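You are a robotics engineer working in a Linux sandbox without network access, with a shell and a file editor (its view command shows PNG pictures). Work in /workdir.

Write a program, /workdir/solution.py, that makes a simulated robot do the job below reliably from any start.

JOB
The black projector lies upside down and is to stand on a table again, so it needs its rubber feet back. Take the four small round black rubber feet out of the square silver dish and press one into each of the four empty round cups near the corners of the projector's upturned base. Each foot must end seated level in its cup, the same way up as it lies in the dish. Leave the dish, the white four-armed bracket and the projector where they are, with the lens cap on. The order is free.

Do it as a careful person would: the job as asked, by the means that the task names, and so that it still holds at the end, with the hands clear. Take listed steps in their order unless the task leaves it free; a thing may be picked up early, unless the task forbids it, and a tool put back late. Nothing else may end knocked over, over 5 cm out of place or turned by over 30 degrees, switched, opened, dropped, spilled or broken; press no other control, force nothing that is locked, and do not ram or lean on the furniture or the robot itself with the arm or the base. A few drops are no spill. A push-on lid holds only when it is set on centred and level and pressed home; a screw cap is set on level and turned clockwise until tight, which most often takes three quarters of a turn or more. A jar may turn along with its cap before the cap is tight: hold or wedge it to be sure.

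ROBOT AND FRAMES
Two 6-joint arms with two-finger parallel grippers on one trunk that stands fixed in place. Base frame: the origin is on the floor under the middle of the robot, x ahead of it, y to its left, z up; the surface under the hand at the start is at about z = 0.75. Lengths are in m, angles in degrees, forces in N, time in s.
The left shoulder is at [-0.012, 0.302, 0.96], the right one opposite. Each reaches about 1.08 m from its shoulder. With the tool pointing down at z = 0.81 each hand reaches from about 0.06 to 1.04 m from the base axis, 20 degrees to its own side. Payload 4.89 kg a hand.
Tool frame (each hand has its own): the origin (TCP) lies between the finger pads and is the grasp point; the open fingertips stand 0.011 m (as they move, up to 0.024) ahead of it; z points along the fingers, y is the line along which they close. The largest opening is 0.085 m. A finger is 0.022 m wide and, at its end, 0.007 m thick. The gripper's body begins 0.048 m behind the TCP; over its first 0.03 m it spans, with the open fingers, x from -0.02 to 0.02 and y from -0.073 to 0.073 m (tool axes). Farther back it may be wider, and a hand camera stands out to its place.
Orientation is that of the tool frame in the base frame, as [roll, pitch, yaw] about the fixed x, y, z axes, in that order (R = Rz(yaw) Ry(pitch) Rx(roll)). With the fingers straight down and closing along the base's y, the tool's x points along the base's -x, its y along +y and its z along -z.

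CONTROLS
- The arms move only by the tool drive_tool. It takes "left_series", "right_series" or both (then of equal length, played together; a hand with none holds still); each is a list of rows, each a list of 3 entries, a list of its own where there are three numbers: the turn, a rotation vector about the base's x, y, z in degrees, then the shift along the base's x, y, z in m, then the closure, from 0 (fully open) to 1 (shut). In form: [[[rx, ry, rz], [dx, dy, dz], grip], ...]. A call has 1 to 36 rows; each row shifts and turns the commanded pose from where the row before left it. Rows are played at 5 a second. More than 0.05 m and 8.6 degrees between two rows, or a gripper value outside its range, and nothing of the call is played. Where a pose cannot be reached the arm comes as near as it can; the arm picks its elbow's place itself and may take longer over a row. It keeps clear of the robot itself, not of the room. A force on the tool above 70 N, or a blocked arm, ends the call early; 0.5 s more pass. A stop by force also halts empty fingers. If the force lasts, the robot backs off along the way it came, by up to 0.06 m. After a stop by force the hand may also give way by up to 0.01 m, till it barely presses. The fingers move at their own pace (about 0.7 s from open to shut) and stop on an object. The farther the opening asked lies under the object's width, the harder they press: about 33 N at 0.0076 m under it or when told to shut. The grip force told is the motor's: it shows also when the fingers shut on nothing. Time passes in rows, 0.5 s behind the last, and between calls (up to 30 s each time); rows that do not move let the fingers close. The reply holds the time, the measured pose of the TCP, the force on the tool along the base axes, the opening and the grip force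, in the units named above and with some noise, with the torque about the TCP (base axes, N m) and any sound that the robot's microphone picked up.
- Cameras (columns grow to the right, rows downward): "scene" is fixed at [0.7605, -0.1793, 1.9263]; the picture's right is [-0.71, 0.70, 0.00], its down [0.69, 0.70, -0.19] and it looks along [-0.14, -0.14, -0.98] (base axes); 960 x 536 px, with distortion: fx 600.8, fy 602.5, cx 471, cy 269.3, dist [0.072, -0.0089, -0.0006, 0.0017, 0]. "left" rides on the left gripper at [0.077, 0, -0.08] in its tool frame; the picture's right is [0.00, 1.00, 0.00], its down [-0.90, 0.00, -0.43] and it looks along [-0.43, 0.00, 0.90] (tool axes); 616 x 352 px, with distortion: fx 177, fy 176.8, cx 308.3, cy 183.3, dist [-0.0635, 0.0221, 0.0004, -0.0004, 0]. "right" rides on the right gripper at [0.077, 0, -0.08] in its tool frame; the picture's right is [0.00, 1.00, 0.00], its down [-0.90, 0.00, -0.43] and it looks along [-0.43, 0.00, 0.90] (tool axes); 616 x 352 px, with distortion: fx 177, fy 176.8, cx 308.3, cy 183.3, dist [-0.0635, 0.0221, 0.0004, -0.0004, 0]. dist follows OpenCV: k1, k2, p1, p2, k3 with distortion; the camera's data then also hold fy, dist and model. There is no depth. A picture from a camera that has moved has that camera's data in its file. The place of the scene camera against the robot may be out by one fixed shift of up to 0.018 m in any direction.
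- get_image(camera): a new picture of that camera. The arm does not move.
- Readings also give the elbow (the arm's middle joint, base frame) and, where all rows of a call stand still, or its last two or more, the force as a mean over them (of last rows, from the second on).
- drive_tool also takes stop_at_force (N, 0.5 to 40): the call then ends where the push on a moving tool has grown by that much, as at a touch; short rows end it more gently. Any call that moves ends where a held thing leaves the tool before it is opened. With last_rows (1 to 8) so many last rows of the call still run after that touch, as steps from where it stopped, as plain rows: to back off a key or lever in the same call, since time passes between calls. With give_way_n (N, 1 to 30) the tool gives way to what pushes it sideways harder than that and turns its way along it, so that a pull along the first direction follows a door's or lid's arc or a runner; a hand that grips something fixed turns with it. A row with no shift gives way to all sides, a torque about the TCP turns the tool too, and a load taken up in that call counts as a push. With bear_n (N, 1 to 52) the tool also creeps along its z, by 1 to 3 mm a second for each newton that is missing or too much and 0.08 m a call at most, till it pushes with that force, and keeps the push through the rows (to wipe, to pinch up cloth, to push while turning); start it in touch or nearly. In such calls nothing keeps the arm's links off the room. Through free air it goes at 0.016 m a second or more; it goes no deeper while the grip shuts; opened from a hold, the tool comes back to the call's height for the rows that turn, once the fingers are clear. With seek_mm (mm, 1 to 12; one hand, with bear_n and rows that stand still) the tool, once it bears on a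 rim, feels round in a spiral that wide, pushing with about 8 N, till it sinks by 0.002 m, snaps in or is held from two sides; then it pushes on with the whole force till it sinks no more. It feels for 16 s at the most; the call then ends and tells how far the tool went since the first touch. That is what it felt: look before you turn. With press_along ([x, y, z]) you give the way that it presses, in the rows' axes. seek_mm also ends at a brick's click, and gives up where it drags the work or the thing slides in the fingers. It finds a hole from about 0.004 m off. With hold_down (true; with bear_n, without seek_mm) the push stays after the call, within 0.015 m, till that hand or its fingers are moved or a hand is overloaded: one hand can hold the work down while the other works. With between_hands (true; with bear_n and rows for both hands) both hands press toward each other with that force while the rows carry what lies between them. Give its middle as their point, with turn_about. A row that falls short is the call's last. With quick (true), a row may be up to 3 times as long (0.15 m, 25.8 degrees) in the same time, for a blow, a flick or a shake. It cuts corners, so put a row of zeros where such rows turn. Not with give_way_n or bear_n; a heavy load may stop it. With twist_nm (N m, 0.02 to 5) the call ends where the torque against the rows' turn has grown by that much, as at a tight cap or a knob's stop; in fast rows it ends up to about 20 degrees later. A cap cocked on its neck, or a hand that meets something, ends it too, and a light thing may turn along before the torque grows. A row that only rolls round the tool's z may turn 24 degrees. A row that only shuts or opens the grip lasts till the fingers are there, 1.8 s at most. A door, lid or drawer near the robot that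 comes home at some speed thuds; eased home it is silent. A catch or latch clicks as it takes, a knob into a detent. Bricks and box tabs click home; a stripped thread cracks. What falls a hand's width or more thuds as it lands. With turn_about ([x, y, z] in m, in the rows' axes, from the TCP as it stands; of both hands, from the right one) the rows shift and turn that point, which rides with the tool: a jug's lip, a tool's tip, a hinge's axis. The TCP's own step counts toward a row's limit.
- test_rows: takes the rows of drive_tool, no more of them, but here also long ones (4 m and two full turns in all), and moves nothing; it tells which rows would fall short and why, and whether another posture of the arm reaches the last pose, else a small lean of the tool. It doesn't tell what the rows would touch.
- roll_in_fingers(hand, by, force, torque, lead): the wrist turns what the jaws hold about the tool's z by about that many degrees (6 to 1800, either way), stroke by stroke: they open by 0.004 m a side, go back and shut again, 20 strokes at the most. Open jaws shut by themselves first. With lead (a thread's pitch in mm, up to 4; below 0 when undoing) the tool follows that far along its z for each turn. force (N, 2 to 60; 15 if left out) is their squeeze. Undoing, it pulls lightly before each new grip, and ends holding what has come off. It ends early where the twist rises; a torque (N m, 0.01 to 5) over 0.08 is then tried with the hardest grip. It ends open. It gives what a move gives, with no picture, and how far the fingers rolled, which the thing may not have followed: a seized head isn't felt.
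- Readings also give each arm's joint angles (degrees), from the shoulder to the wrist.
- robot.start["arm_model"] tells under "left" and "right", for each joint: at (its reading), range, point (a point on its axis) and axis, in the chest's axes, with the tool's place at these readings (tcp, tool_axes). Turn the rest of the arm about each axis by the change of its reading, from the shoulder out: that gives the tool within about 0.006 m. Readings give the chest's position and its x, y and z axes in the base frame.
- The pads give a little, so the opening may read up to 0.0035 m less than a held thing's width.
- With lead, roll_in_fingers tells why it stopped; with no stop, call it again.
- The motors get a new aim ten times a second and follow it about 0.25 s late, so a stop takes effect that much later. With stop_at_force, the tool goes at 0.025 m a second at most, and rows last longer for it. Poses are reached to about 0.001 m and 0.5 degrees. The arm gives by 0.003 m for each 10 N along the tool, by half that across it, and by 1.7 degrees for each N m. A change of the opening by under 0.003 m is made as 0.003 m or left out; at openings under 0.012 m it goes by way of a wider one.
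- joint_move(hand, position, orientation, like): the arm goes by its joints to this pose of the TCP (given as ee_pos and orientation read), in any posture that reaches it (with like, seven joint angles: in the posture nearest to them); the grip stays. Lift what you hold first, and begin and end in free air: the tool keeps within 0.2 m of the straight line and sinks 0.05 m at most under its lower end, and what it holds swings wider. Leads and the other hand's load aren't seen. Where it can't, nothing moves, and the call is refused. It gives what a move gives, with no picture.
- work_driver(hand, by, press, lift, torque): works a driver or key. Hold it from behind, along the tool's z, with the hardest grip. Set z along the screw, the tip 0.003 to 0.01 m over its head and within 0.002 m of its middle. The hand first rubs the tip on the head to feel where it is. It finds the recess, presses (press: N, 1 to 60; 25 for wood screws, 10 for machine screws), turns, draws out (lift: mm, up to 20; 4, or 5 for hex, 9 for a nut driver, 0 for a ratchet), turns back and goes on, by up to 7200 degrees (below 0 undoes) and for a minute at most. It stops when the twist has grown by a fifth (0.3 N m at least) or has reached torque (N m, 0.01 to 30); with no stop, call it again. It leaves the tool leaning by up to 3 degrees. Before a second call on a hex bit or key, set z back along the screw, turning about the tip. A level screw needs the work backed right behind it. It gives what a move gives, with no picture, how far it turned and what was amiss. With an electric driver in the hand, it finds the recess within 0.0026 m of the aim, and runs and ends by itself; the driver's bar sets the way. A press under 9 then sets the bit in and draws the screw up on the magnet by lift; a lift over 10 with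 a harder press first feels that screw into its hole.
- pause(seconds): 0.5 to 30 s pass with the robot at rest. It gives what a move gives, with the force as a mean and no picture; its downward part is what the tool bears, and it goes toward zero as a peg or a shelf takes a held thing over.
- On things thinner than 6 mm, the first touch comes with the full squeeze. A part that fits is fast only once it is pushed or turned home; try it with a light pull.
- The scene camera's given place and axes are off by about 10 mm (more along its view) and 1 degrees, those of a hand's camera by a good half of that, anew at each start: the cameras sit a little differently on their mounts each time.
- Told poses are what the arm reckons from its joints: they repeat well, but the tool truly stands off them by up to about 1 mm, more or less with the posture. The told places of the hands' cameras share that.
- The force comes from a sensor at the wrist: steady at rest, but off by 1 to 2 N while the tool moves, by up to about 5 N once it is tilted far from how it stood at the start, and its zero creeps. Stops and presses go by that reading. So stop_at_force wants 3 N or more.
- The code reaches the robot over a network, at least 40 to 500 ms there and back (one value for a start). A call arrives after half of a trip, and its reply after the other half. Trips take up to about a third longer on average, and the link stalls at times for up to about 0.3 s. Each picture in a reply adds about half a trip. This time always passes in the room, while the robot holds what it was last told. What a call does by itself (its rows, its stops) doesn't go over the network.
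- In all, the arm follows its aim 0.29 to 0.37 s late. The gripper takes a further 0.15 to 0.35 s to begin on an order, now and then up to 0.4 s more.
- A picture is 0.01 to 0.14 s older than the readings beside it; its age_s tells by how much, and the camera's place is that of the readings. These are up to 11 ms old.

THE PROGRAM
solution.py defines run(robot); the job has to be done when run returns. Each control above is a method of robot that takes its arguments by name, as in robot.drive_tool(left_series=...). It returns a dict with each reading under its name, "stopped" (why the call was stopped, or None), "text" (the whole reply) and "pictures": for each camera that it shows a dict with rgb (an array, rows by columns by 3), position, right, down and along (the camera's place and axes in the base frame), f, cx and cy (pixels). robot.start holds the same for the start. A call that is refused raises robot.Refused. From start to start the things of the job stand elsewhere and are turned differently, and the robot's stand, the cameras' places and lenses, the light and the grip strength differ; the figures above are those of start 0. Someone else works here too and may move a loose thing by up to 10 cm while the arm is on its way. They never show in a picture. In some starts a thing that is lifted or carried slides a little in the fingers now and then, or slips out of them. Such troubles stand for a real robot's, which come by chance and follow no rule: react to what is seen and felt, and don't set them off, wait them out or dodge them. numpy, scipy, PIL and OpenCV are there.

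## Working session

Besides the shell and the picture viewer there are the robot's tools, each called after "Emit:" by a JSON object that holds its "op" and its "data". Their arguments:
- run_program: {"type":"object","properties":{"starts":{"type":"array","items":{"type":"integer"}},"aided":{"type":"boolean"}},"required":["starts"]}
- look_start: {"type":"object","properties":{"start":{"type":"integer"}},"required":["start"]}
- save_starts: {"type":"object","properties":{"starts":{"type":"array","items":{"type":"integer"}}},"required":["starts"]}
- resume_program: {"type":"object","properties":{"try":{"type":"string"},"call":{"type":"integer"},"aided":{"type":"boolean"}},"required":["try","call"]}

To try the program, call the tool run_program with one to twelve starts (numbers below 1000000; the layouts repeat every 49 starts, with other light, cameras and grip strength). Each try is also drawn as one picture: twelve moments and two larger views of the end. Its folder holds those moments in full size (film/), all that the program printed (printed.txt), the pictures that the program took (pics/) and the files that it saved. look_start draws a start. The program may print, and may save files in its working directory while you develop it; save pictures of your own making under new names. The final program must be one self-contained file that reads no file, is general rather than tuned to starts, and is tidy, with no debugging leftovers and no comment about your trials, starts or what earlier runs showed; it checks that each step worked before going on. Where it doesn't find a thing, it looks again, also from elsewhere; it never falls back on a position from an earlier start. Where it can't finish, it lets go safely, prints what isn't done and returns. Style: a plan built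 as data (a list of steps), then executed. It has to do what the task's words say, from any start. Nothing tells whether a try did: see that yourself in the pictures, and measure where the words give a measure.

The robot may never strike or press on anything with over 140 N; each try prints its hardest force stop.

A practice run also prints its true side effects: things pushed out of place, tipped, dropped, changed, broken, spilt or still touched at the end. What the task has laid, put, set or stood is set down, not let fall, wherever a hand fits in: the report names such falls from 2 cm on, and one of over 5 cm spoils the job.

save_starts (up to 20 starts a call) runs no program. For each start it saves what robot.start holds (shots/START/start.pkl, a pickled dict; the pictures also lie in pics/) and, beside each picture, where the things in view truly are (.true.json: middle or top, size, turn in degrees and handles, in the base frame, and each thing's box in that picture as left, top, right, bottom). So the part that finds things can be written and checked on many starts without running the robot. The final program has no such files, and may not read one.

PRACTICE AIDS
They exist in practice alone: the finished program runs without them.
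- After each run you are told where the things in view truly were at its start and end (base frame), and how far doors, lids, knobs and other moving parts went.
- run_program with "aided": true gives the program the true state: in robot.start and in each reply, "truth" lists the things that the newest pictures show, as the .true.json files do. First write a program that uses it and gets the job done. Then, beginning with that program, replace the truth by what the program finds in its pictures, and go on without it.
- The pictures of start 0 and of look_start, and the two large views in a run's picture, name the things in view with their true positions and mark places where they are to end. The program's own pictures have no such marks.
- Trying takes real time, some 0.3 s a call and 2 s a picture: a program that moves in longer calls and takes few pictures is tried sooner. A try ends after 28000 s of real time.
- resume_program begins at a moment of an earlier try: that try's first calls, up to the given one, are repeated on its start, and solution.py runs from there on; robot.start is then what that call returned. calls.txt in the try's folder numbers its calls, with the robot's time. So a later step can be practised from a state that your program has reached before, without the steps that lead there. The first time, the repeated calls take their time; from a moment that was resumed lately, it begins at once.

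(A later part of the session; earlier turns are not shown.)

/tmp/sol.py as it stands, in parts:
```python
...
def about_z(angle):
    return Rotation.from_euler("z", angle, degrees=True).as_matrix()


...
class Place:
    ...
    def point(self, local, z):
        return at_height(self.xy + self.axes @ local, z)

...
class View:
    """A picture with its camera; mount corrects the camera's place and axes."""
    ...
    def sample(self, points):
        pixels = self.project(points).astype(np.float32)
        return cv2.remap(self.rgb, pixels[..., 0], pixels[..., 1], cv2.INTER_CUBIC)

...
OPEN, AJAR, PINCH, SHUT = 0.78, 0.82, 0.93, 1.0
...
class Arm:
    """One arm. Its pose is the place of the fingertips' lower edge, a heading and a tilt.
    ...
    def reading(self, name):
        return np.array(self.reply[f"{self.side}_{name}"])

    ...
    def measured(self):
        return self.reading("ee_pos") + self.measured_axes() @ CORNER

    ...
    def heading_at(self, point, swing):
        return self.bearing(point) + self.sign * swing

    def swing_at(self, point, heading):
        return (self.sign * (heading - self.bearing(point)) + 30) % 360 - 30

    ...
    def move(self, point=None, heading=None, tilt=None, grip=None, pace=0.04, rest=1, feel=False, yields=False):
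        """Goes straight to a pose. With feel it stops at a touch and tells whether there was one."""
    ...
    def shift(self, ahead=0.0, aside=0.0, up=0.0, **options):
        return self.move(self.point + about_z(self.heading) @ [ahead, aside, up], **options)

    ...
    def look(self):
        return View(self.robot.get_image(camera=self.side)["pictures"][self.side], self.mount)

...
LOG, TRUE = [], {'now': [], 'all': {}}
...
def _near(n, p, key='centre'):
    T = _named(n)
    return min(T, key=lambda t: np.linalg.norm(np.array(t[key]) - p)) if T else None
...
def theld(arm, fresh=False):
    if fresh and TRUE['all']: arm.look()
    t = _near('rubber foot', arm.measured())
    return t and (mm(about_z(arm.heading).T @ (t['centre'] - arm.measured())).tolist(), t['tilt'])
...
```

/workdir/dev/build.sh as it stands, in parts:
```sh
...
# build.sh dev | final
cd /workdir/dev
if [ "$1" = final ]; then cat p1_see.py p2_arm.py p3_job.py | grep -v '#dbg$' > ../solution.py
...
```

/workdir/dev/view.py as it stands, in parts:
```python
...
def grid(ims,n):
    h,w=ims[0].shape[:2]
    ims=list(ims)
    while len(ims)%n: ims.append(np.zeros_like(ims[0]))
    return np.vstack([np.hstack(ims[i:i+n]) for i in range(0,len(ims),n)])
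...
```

View /workdir/runs/011_start16/film.png

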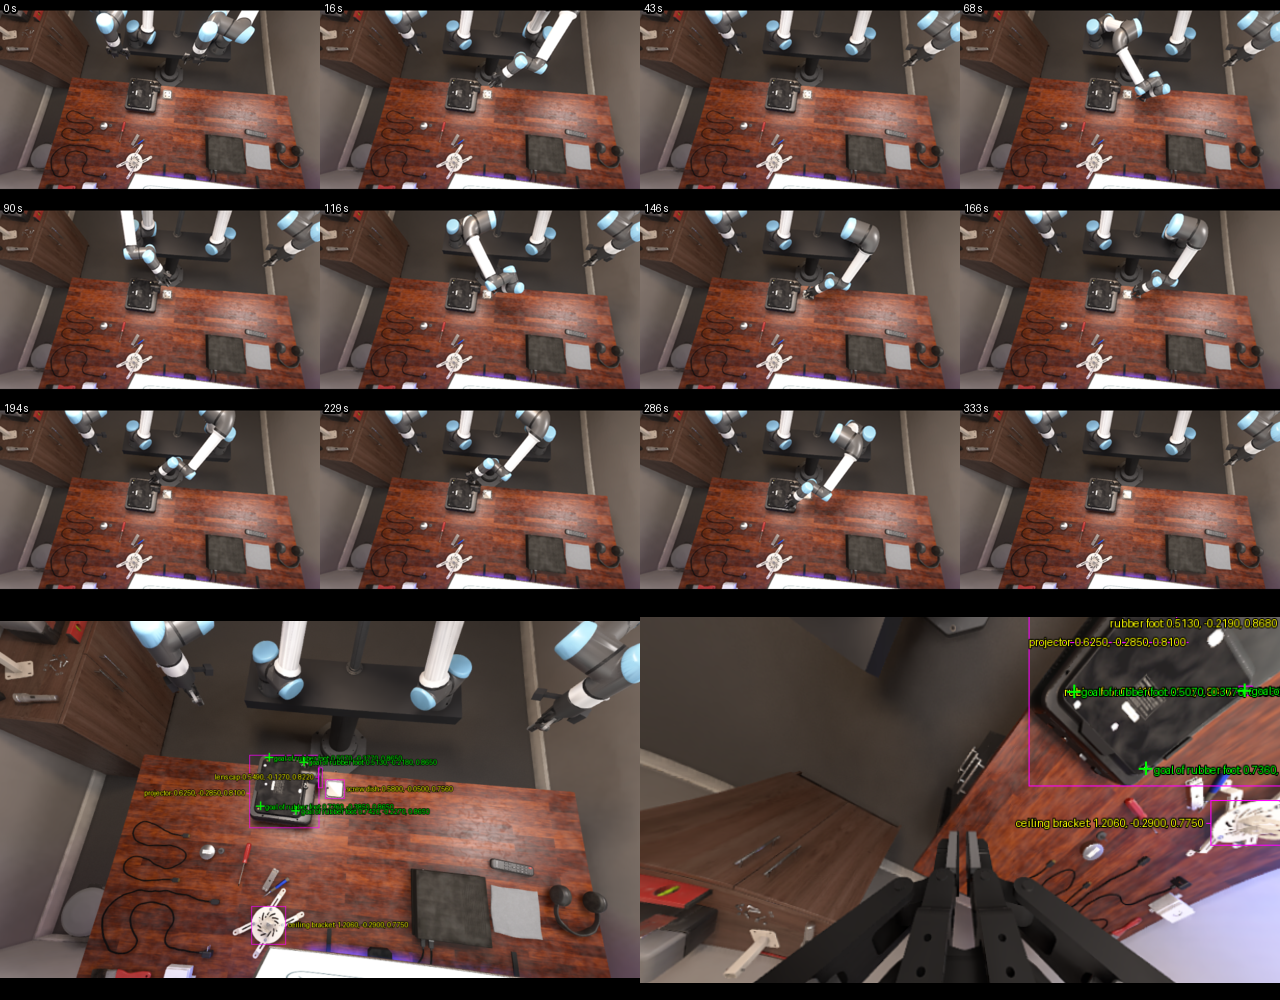

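```bash
cd /workdir; awk '$2>104 && $2<124 || $2>148 && $2<159' runs/011_start16/calls.txt | tr '\n' ';'; echo; awk '$2>238 && $2<256' runs/011_start8/calls.txt | tr '\n' ';'
cat > dev/logs.py <<'E'
import sys,pickle; sys.path[:0]=['/tmp','/workdir/dev']
from sol import *; from view import grid,gam,crop
def load(run): return pickle.load(open(f'/workdir/runs/{run}/log.pkl','rb'))
def pics(run): return [e for k,e in load(run) if k=='pic']
def V(e): return View(e['pic'],e['mount'])
def top(v,c,heading=0,half=.012,cell=.0001,g=.6):
    s=np.arange(-half,half,cell); X=np.stack(np.meshgrid(-s,-s,[0.],indexing='ij'),-1)[:,:,0]@about_z(heading).T+c
    return np.ascontiguousarray(gam(np.clip(v.sample(X),0,255),g)[:,:,::-1])
def label(im,t): cv2.putText(im,str(t),(3,14),0,.45,(0,255,255),1); return im
E
cat > /tmp/t.py <<'E'
import sys; sys.path[:0]=['/workdir/dev']
from logs import *
ims=[]
for r in ('011_start8','011_start16','011_start24'):
    P=[e for e in pics(r) if e['grip']==PINCH and e['cam']!='scene']
    for e in P[:16]:
        ims.append(label(top(V(e),e['point']+[0,0,.002],e['heading'],.012,.00012),'%s %.0f'%(e['where'][1],e['clock'])))
    while len(ims)%8: ims.append(ims[0]*0)
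cv2.imwrite('/tmp/a.png',grid(ims,8))
E
python3 /tmp/t.py
```

```text
52 104.8 s drive_tool;53 104.9 s get_image;54 105.8 s drive_tool;55 107.0 s drive_tool;56 109.2 s drive_tool;57 110.2 s drive_tool;58 111.3 s drive_tool;59 113.0 s drive_tool;60 114.3 s drive_tool;61 114.4 s get_image;62 116.4 s drive_tool;63 121.1 s drive_tool;64 121.2 s get_image;65 121.3 s get_image;66 122.3 s drive_tool;67 122.4 s get_image;68 123.8 s drive_tool;81 148.1 s drive_tool;82 149.0 s drive_tool;83 150.1 s drive_tool;84 151.9 s drive_tool;85 153.2 s drive_tool;86 153.3 s get_image;87 155.3 s drive_tool;88 157.0 s drive_tool;89 157.1 s get_image;90 157.2 s get_image;91 158.2 s drive_tool;92 158.3 s get_image;
191 239.0 s drive_tool;192 239.9 s drive_tool;193 241.0 s drive_tool;194 242.7 s drive_tool;195 244.1 s drive_tool;196 244.1 s get_image;197 246.1 s drive_tool;198 249.4 s drive_tool;199 249.5 s get_image;200 251.9 s drive_tool;201 253.2 s drive_tool;202 253.2 s get_image;203 253.3 s get_image;204 254.5 s drive_tool;205 254.5 s get_image;
```

View /tmp/a.png

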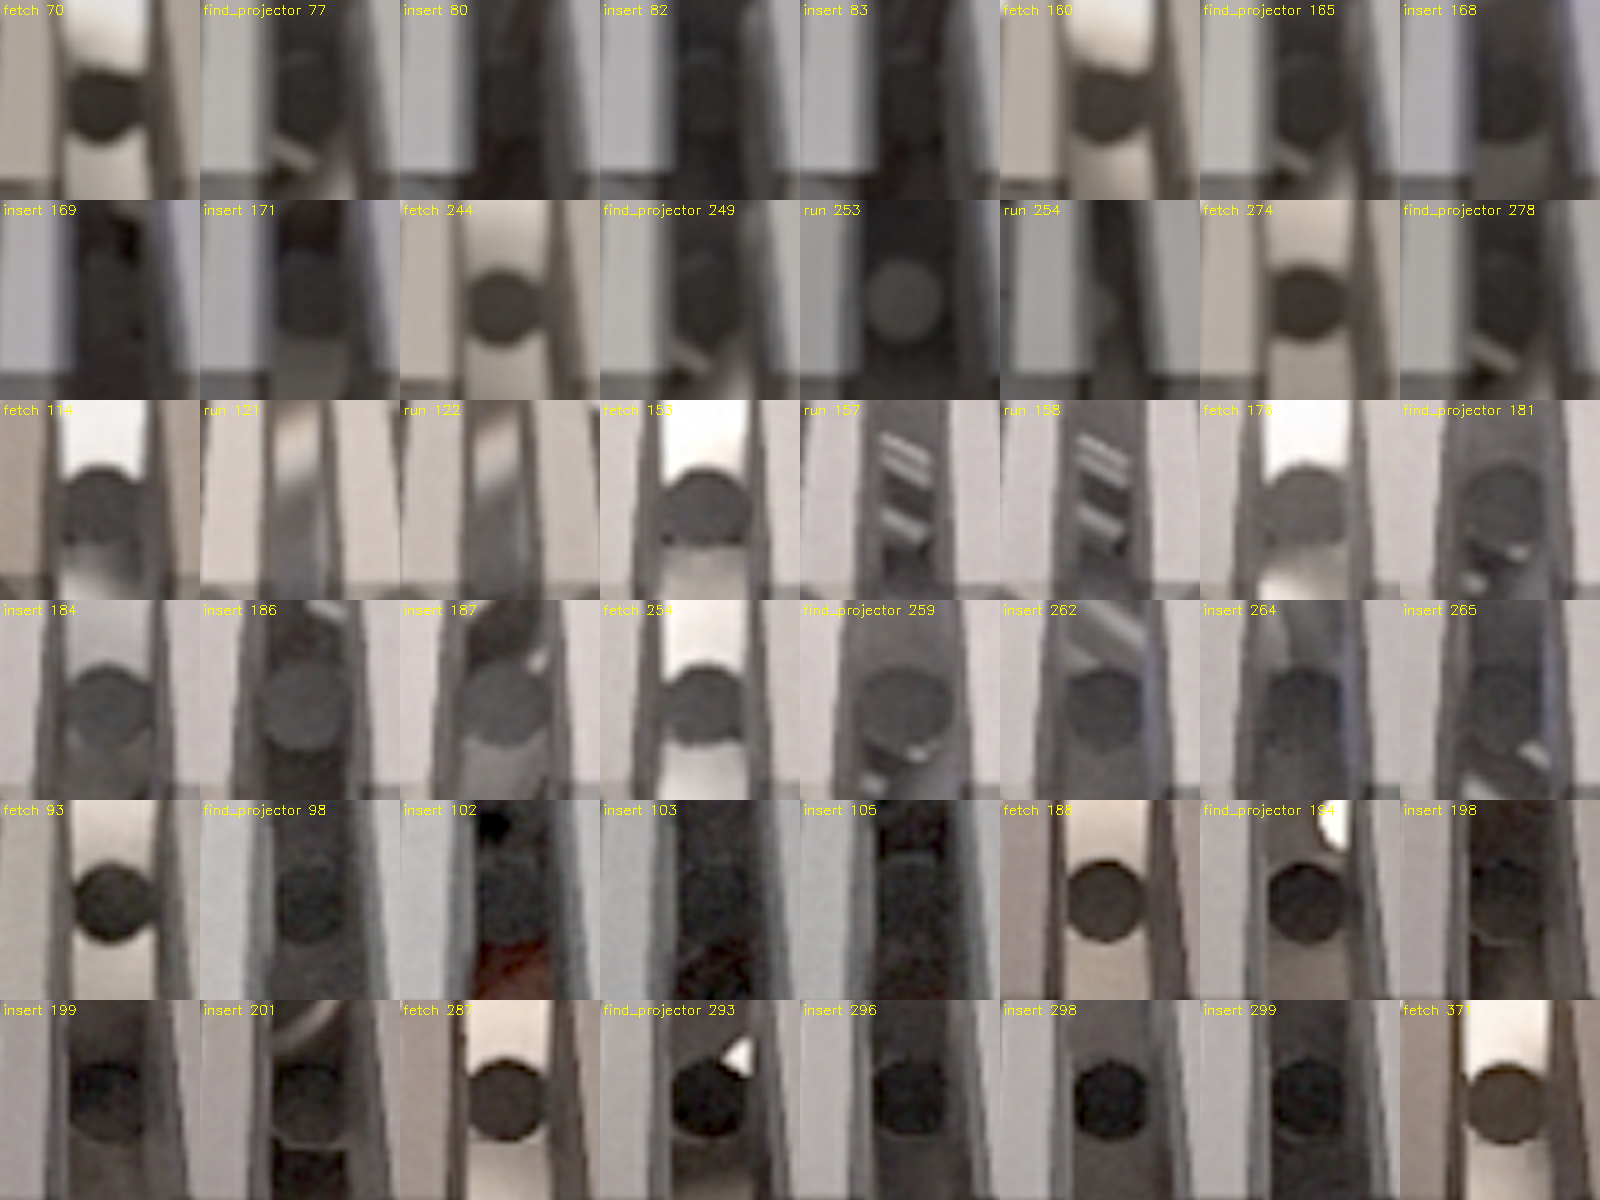

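```bash
cd /workdir; cp /tmp/sol.py solution.py; cat >> solution.py <<'E'

def _run(robot):
    side = min(('left','right'), key=lambda s: abs(robot.start[s+'_width']-0.01))
    a = Arm(robot, side); a.grip = PINCH; TRUE['all']['x']=1
    def say(tag):
        a.look(); t=_near('rubber foot', a.measured())
        print(tag, a.reply['clock'], a.reading('width'), a.reading('gripper_force'), theld(a), t and t['foot_top_z'], a.measured())
    try:
        say('start')
        for i in range(6): a.shift(up=0.022, pace=0.022, rest=0); say('up')
        p0=a.point.copy(); sw=a.swing_at(a.point,a.heading); p1=np.array([0.64,-0.28,0.895]) if p0[1]>-0.075 else np.array([0.88,-0.05,0.895])
        for k in range(2):
          for f in list(np.linspace(0.2,1,5))+list(np.linspace(.8,0,5)):
            p=p0+f*(p1-p0); a.move(p,a.heading_at(p,sw+f*(30-sw)),pace=0.025,rest=0); say('go')
    except Trouble as e: say('lost')
E
```

```text
(no output)
```

Emit:
{"op": "resume_program", "data": {"try": "011_start16", "call": 60, "aided": true}}

```text
start 16: the program ran to its end; ended at 128 s after 19 calls; force stops 0; side effects: foot was dropped, not set down; picture: runs/012_start16/film.png
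truly, at the start (base frame, m): lens side rear foot cup top [0.507, -0.377, 0.865], turned 178.0 degrees; lens side front foot cup top [0.513, -0.218, 0.865], turned 178.0 degrees; vent side rear foot cup top [0.736, -0.385, 0.865], turned 178.0 degrees; vent side front foot cup top [0.742, -0.227, 0.865], turned 178.0 degrees; screw dish middle [0.58, -0.05, 0.756], turned -90.0 degrees; projector middle [0.625, -0.285, 0.81], turned 178.0 degrees; lens cap middle [0.549, -0.127, 0.822], turned 178.0 degrees; ceiling bracket middle [1.206, -0.29, 0.775], turned -90.0 degrees; tilt foot middle [0.613, -0.188, 0.857], turned 178.0 degrees; focus ring middle [0.549, -0.136, 0.822], turned to 20.0 degrees (shut 0.0, open 120.0)
truly, at the end (base frame, m): lens side rear foot cup top [0.507, -0.377, 0.865], turned 178.0 degrees; lens side front foot cup top [0.513, -0.218, 0.865], turned 178.0 degrees; vent side rear foot cup top [0.736, -0.385, 0.865], turned 178.0 degrees; vent side front foot cup top [0.742, -0.227, 0.865], turned 178.0 degrees; screw dish middle [0.58, -0.05, 0.756], turned -90.0 degrees; projector middle [0.625, -0.285, 0.81], turned 178.0 degrees; lens cap middle [0.549, -0.127, 0.823], turned 178.0 degrees; ceiling bracket middle [1.206, -0.29, 0.775], turned -90.0 degrees; tilt foot middle [0.613, -0.188, 0.857], turned 178.0 degrees; focus ring middle [0.549, -0.136, 0.823], turned to 20.0 degrees (shut 0.0, open 120.0); dust filter middle [0.766, -0.32, 0.817], turned 178.0 degrees
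truly, parts that move: focus ring turns from 0 (shut) to 120 (open) degrees: 20 at the start, 20 to 20 on the way, 20 at the end
start 114.3 0.0102 22.9 ([-1.4, 0.5, 1.2], 0) [0.766, 0.771] [ 0.561  -0.0331  0.7668]
up 115.4 0.0102 22.8 ([-1.5, 0.7, 2.8], 1) [0.788, 0.793] [ 0.5608 -0.0331  0.7882]
up 116.5 0.0099 23.0 ([-1.5, 0.6, 2.2], 0) [0.81, 0.816] [ 0.5609 -0.0331  0.8108]
up 117.5 0.0099 23.7 ([-1.1, 0.6, 1.9], 0) [0.832, 0.837] [ 0.561  -0.0328  0.8331]
up 118.6 0.0099 23.2 ([-1.4, 0.6, 2.3], 0) [0.854, 0.859] [ 0.5609 -0.033   0.8547]
up 119.7 0.0099 23.4 ([-1.4, 0.6, 1.6], 0) [0.876, 0.881] [ 0.5609 -0.033   0.8774]
up 120.8 0.0099 23.3 ([-1.4, 0.4, 1.7], 0) [0.898, 0.903] [ 0.5611 -0.0331  0.8993]
go 123.4 0.0099 23.0 ([-1.7, 0.3, 1.6], 0) [0.897, 0.902] [ 0.5763 -0.0825  0.8984]
go 126.1 0.0099 23.0 ([-1.1, -0.3, 2.0], 0) [0.896, 0.901] [ 0.5919 -0.132   0.897 ]
STOP stopped in row 5 (right hand): the held thing left the tool; the commanded pose is now the measured one [-8.8 26.5  0.5] []
lost 127.7 0.0064 0.9 None None [ 0.5996 -0.1547  0.897 ]
```

Emit:
{"op": "resume_program", "data": {"try": "011_start16", "call": 85, "aided": true}}

```text
start 16: the program ran to its end; ended at 186 s after 53 calls; force stops 0; side effects: foot is still touched; picture: runs/013_start16/film.png
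truly, at the start (base frame, m): lens side rear foot cup top [0.507, -0.377, 0.865], turned 178.0 degrees; lens side front foot cup top [0.513, -0.218, 0.865], turned 178.0 degrees; vent side rear foot cup top [0.736, -0.385, 0.865], turned 178.0 degrees; vent side front foot cup top [0.742, -0.227, 0.865], turned 178.0 degrees; screw dish middle [0.58, -0.05, 0.756], turned -90.0 degrees; projector middle [0.625, -0.285, 0.81], turned 178.0 degrees; lens cap middle [0.549, -0.127, 0.822], turned 178.0 degrees; ceiling bracket middle [1.206, -0.29, 0.775], turned -90.0 degrees; tilt foot middle [0.613, -0.188, 0.857], turned 178.0 degrees; focus ring middle [0.549, -0.136, 0.822], turned to 20.0 degrees (shut 0.0, open 120.0)
truly, at the end (base frame, m): rubber foot middle [0.597, -0.069, 0.9], turned -86.0 degrees; lens side rear foot cup top [0.507, -0.377, 0.865], turned 178.0 degrees; lens side front foot cup top [0.513, -0.218, 0.865], turned 178.0 degrees; vent side rear foot cup top [0.736, -0.385, 0.865], turned 178.0 degrees; vent side front foot cup top [0.742, -0.227, 0.865], turned 178.0 degrees; screw dish middle [0.58, -0.05, 0.756], turned -90.0 degrees; projector middle [0.625, -0.285, 0.81], turned 178.0 degrees; lens cap middle [0.549, -0.127, 0.823], turned 178.0 degrees; ceiling bracket middle [1.206, -0.29, 0.775], turned -90.0 degrees; focus ring middle [0.549, -0.136, 0.823], turned to 20.0 degrees (shut 0.0, open 120.0); tilt foot middle [0.613, -0.188, 0.857], turned 178.0 degrees; dust filter middle [0.766, -0.32, 0.817], turned 178.0 degrees
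truly, parts that move: focus ring turns from 0 (shut) to 120 (open) degrees: 20 at the start, 20 to 20 on the way, 20 at the end
start 152.7 0.0099 23.2 ([-1.1, -0.0, 1.0], 1) [0.766, 0.771] [ 0.5974 -0.069   0.767 ]
up 153.8 0.0099 22.1 ([-1.0, -0.1, 1.7], 1) [0.788, 0.793] [ 0.5974 -0.0689  0.7893]
up 154.8 0.0099 21.4 ([-1.2, -0.3, -0.1], 1) [0.809, 0.814] [ 0.5977 -0.069   0.8111]
up 155.9 0.0099 22.2 ([-1.3, -0.2, 0.3], 1) [0.831, 0.837] [ 0.5976 -0.0692  0.8337]
up 157.0 0.0099 21.7 ([-1.4, -0.4, -0.0], 1) [0.853, 0.858] [ 0.5978 -0.0692  0.855 ]
up 158.8 0.0099 16.1 ([-1.1, -0.1, 0.4], 1) [0.875, 0.88] [ 0.5974 -0.0691  0.8776]
up 159.8 0.0099 15.5 ([-1.2, -0.0, 0.6], 1) [0.897, 0.902] [ 0.5974 -0.0692  0.8994]
go 161.1 0.0099 15.5 ([-0.4, 0.4, -0.4], 1) [0.896, 0.901] [ 0.6057 -0.1115  0.8984]
go 162.4 0.0099 16.1 ([-0.9, 0.0, -0.1], 1) [0.895, 0.901] [ 0.6142 -0.1538  0.8981]
go 163.7 0.0099 15.6 ([-0.7, 0.4, 0.2], 1) [0.894, 0.9] [ 0.6228 -0.1958  0.8968]
go 164.9 0.0099 16.0 ([-0.2, -0.4, 0.2], 1) [0.893, 0.898] [ 0.6314 -0.2381  0.8958]
go 166.2 0.0099 16.0 ([-0.4, -0.1, 0.3], 1) [0.893, 0.898] [ 0.6391 -0.2803  0.8957]
go 167.5 0.0099 15.8 ([-1.0, 0.2, -0.1], 1) [0.894, 0.899] [ 0.632  -0.238   0.8961]
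go 168.7 0.0099 15.9 ([-1.4, 0.5, -0.2], 1) [0.894, 0.9] [ 0.6228 -0.1965  0.8972]
go 170.0 0.0099 15.7 ([-0.5, -0.5, 0.0], 1) [0.895, 0.901] [ 0.6146 -0.1544  0.898 ]
go 171.2 0.0099 16.3 ([-0.3, 0.2, 0.7], 1) [0.896, 0.901] [ 0.6059 -0.1113  0.8983]
go 172.5 0.0099 16.3 ([-0.6, -0.1, -0.4], 1) [0.897, 0.902] [ 0.5973 -0.0696  0.8994]
go 173.8 0.0099 15.3 ([-0.6, -0.0, -0.1], 1) [0.895, 0.901] [ 0.6062 -0.1116  0.8981]
go 175.1 0.0099 15.7 ([-0.3, -0.1, -0.0], 1) [0.895, 0.901] [ 0.6141 -0.1543  0.898 ]
go 176.6 0.0099 15.5 ([-0.8, 0.6, -0.2], 1) [0.894, 0.9] [ 0.6226 -0.1959  0.8972]
go 177.9 0.0099 15.9 ([-0.7, 0.3, 0.1], 1) [0.893, 0.898] [ 0.6319 -0.2377  0.8959]
go 179.2 0.0099 15.8 ([-0.7, -0.6, 0.2], 1) [0.893, 0.898] [ 0.6397 -0.2806  0.8958]
go 180.4 0.0099 15.8 ([-0.6, 0.2, 0.2], 1) [0.894, 0.899] [ 0.6319 -0.2387  0.8958]
go 181.7 0.0099 16.1 ([-1.4, -0.2, -0.4], 1) [0.895, 0.9] [ 0.6235 -0.1963  0.8974]
go 183.0 0.0099 16.3 ([-1.1, 0.0, 0.2], 1) [0.895, 0.9] [ 0.6142 -0.1541  0.8978]
go 184.3 0.0099 15.4 ([-0.9, 0.4, -0.3], 1) [0.896, 0.901] [ 0.6058 -0.112   0.8983]
go 185.6 0.0099 15.5 ([-0.4, 0.0, 0.5], 1) [0.897, 0.902] [ 0.5971 -0.0694  0.8995]
```

Emit:
{"op": "resume_program", "data": {"try": "011_start8", "call": 195, "aided": true}}

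```text
start 8: the program ran to its end; ended at 261 s after 27 calls; force stops 0; side effects: none; picture: runs/014_start8/film.png
truly, at the start (base frame, m): rubber foot middle [0.598, -0.118, 0.756], turned -90.0 degrees; lens side rear foot cup top [0.944, -0.248, 0.865], turned -87.0 degrees; rubber foot middle [0.562, -0.118, 0.756], turned -90.0 degrees; lens side front foot cup top [0.786, -0.258, 0.865], turned -87.0 degrees; rubber foot middle [0.598, -0.082, 0.756], turned -90.0 degrees; vent side rear foot cup top [0.931, -0.02, 0.865], turned -87.0 degrees; rubber foot middle [0.562, -0.082, 0.756], turned -90.0 degrees; vent side front foot cup top [0.772, -0.029, 0.865], turned -87.0 degrees; screw dish middle [0.58, -0.1, 0.756], turned -90.0 degrees; projector middle [0.842, -0.14, 0.81], turned -87.0 degrees; lens cap middle [0.691, -0.231, 0.822], turned -87.0 degrees; ceiling bracket middle [1.206, -0.34, 0.775], turned -90.0 degrees; focus ring middle [0.701, -0.23, 0.822], turned to 20.0 degrees (shut 0.0, open 120.0); tilt foot middle [0.747, -0.161, 0.857], turned -87.0 degrees
truly, at the end (base frame, m): rubber foot middle [0.945, -0.248, 0.868], turned -179.0 degrees; lens side rear foot cup top [0.944, -0.248, 0.865], turned -87.0 degrees; rubber foot middle [0.787, -0.258, 0.868], turned -142.0 degrees; lens side front foot cup top [0.786, -0.258, 0.865], turned -87.0 degrees; rubber foot middle [0.719, -0.052, 0.847], turned -100.0 degrees; vent side rear foot cup top [0.931, -0.02, 0.865], turned -87.0 degrees; vent side front foot cup top [0.772, -0.029, 0.865], turned -87.0 degrees; screw dish middle [0.58, -0.1, 0.756], turned -90.0 degrees; projector middle [0.842, -0.14, 0.81], turned -87.0 degrees; lens cap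 middle [0.691, -0.231, 0.822], turned -87.0 degrees; ceiling bracket middle [1.206, -0.34, 0.775], turned -90.0 degrees; tilt foot middle [0.747, -0.161, 0.857], turned -87.0 degrees; dust filter middle [0.863, 0.004, 0.817], turned -87.0 degrees; focus ring middle [0.701, -0.23, 0.822], turned to 20.0 degrees (shut 0.0, open 120.0); precision screwdriver middle [1.057, -0.324, 0.757], turned 39.0 degrees; inner pliers handle middle [1.035, -0.352, 0.756], turned to -0.0 degrees (shut 0.0, open 172.0)
truly, parts that move: focus ring turns from 0 (shut) to 120 (open) degrees: 20 at the start, 20 to 20 on the way, 20 at the end; inner pliers handle turns from 0 (shut) to 172 (open) degrees: -0 at the start, -0 to -0 on the way, -0 at the end; outer pliers handle turns from 0 (shut) to 172 (open) degrees: -0 at the start, -0 to -0 on the way, -0 at the end
start 244.1 0.0105 27.7 ([-0.1, -0.3, 1.3], 0) [0.766, 0.771] [ 0.5617 -0.1189  0.7667]
up 245.1 0.0105 26.5 ([-0.1, -0.6, 2.2], 0) [0.788, 0.793] [ 0.5614 -0.1189  0.7888]
up 246.1 0.0105 26.8 ([-0.0, -0.6, 2.2], 0) [0.81, 0.815] [ 0.5614 -0.119   0.8108]
up 247.1 0.0105 26.5 ([-0.1, -0.3, 2.1], 0) [0.832, 0.837] [ 0.5617 -0.1189  0.8329]
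up 248.1 0.0105 26.4 ([-0.1, -0.6, 2.4], 0) [0.854, 0.859] [ 0.5614 -0.1189  0.8546]
up 249.1 0.0105 26.5 ([-0.3, -0.7, 2.3], 0) [0.876, 0.881] [ 0.5613 -0.1187  0.8767]
up 250.1 0.0105 27.0 ([-0.3, -0.8, 2.3], 0) [0.898, 0.903] [ 0.5612 -0.1187  0.8987]
go 251.5 0.0105 26.8 ([-0.2, -0.1, 1.8], 1) [0.897, 0.903] [ 0.625  -0.1048  0.8982]
go 252.9 0.0105 27.2 ([0.6, -0.3, 2.3], 0) [0.897, 0.902] [ 0.6886 -0.0915  0.8977]
go 254.4 0.0105 27.1 ([0.3, -0.4, 2.1], 1) [0.896, 0.902] [ 0.7526 -0.0772  0.8969]
go 255.8 0.0105 27.2 ([-0.3, -0.6, 1.7], 0) [0.896, 0.901] [ 0.8166 -0.0634  0.8963]
go 257.4 0.0105 27.0 ([0.4, -0.8, 2.1], 0) [0.896, 0.901] [ 0.8792 -0.0498  0.8959]
go 258.8 0.0105 27.0 ([0.2, -0.8, 2.4], 0) [0.896, 0.901] [ 0.8162 -0.0637  0.8966]
STOP stopped in row 3 (right hand): the held thing left the tool; the commanded pose is now the measured one [-0.2  0.   0.3] []
lost 260.8 0.0112 1.3 ([11.3, 40.5, -49.8], 174) [0.844, 0.85] [ 0.7525 -0.0775  0.8968]
```

```bash
cd /workdir
cat > /tmp/t.py <<'E'
import sys; sys.path[:0]=['/workdir/dev']
from logs import *
ims=[]
for r,p in (('011_start8',[0.892,-0.048,0.862]),('011_start16',[0.599,-0.193,0.851])):
    P=pics(r)
    sel=[e for e in P if e['where'][0]=='scene']+[e for e in P if e['where'][1] in('run','find_projector','overview') and e['clock']>(252 if r[-1]=='8' else 120)]
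    for e in sel[:6]:
        ims.append(label(top(V(e),np.array(p),0,.05,.00033),'%s %s %.0f'%(e['cam'],e['where'][1],e['clock'])))
    while len(ims)%6: ims.append(ims[0]*0)
A=grid(ims,6)
B=np.hstack([cv2.resize(cv2.imread(f'/workdir/runs/{r}/film.png')[620:980,:640],(A.shape[1]//2,512)) for r in ('012_start16','014_start8')])
cv2.imwrite('/tmp/a.png',np.vstack([A[:,:B.shape[1]],B]))
E
python3 /tmp/t.py
```

```text
(no output)
```

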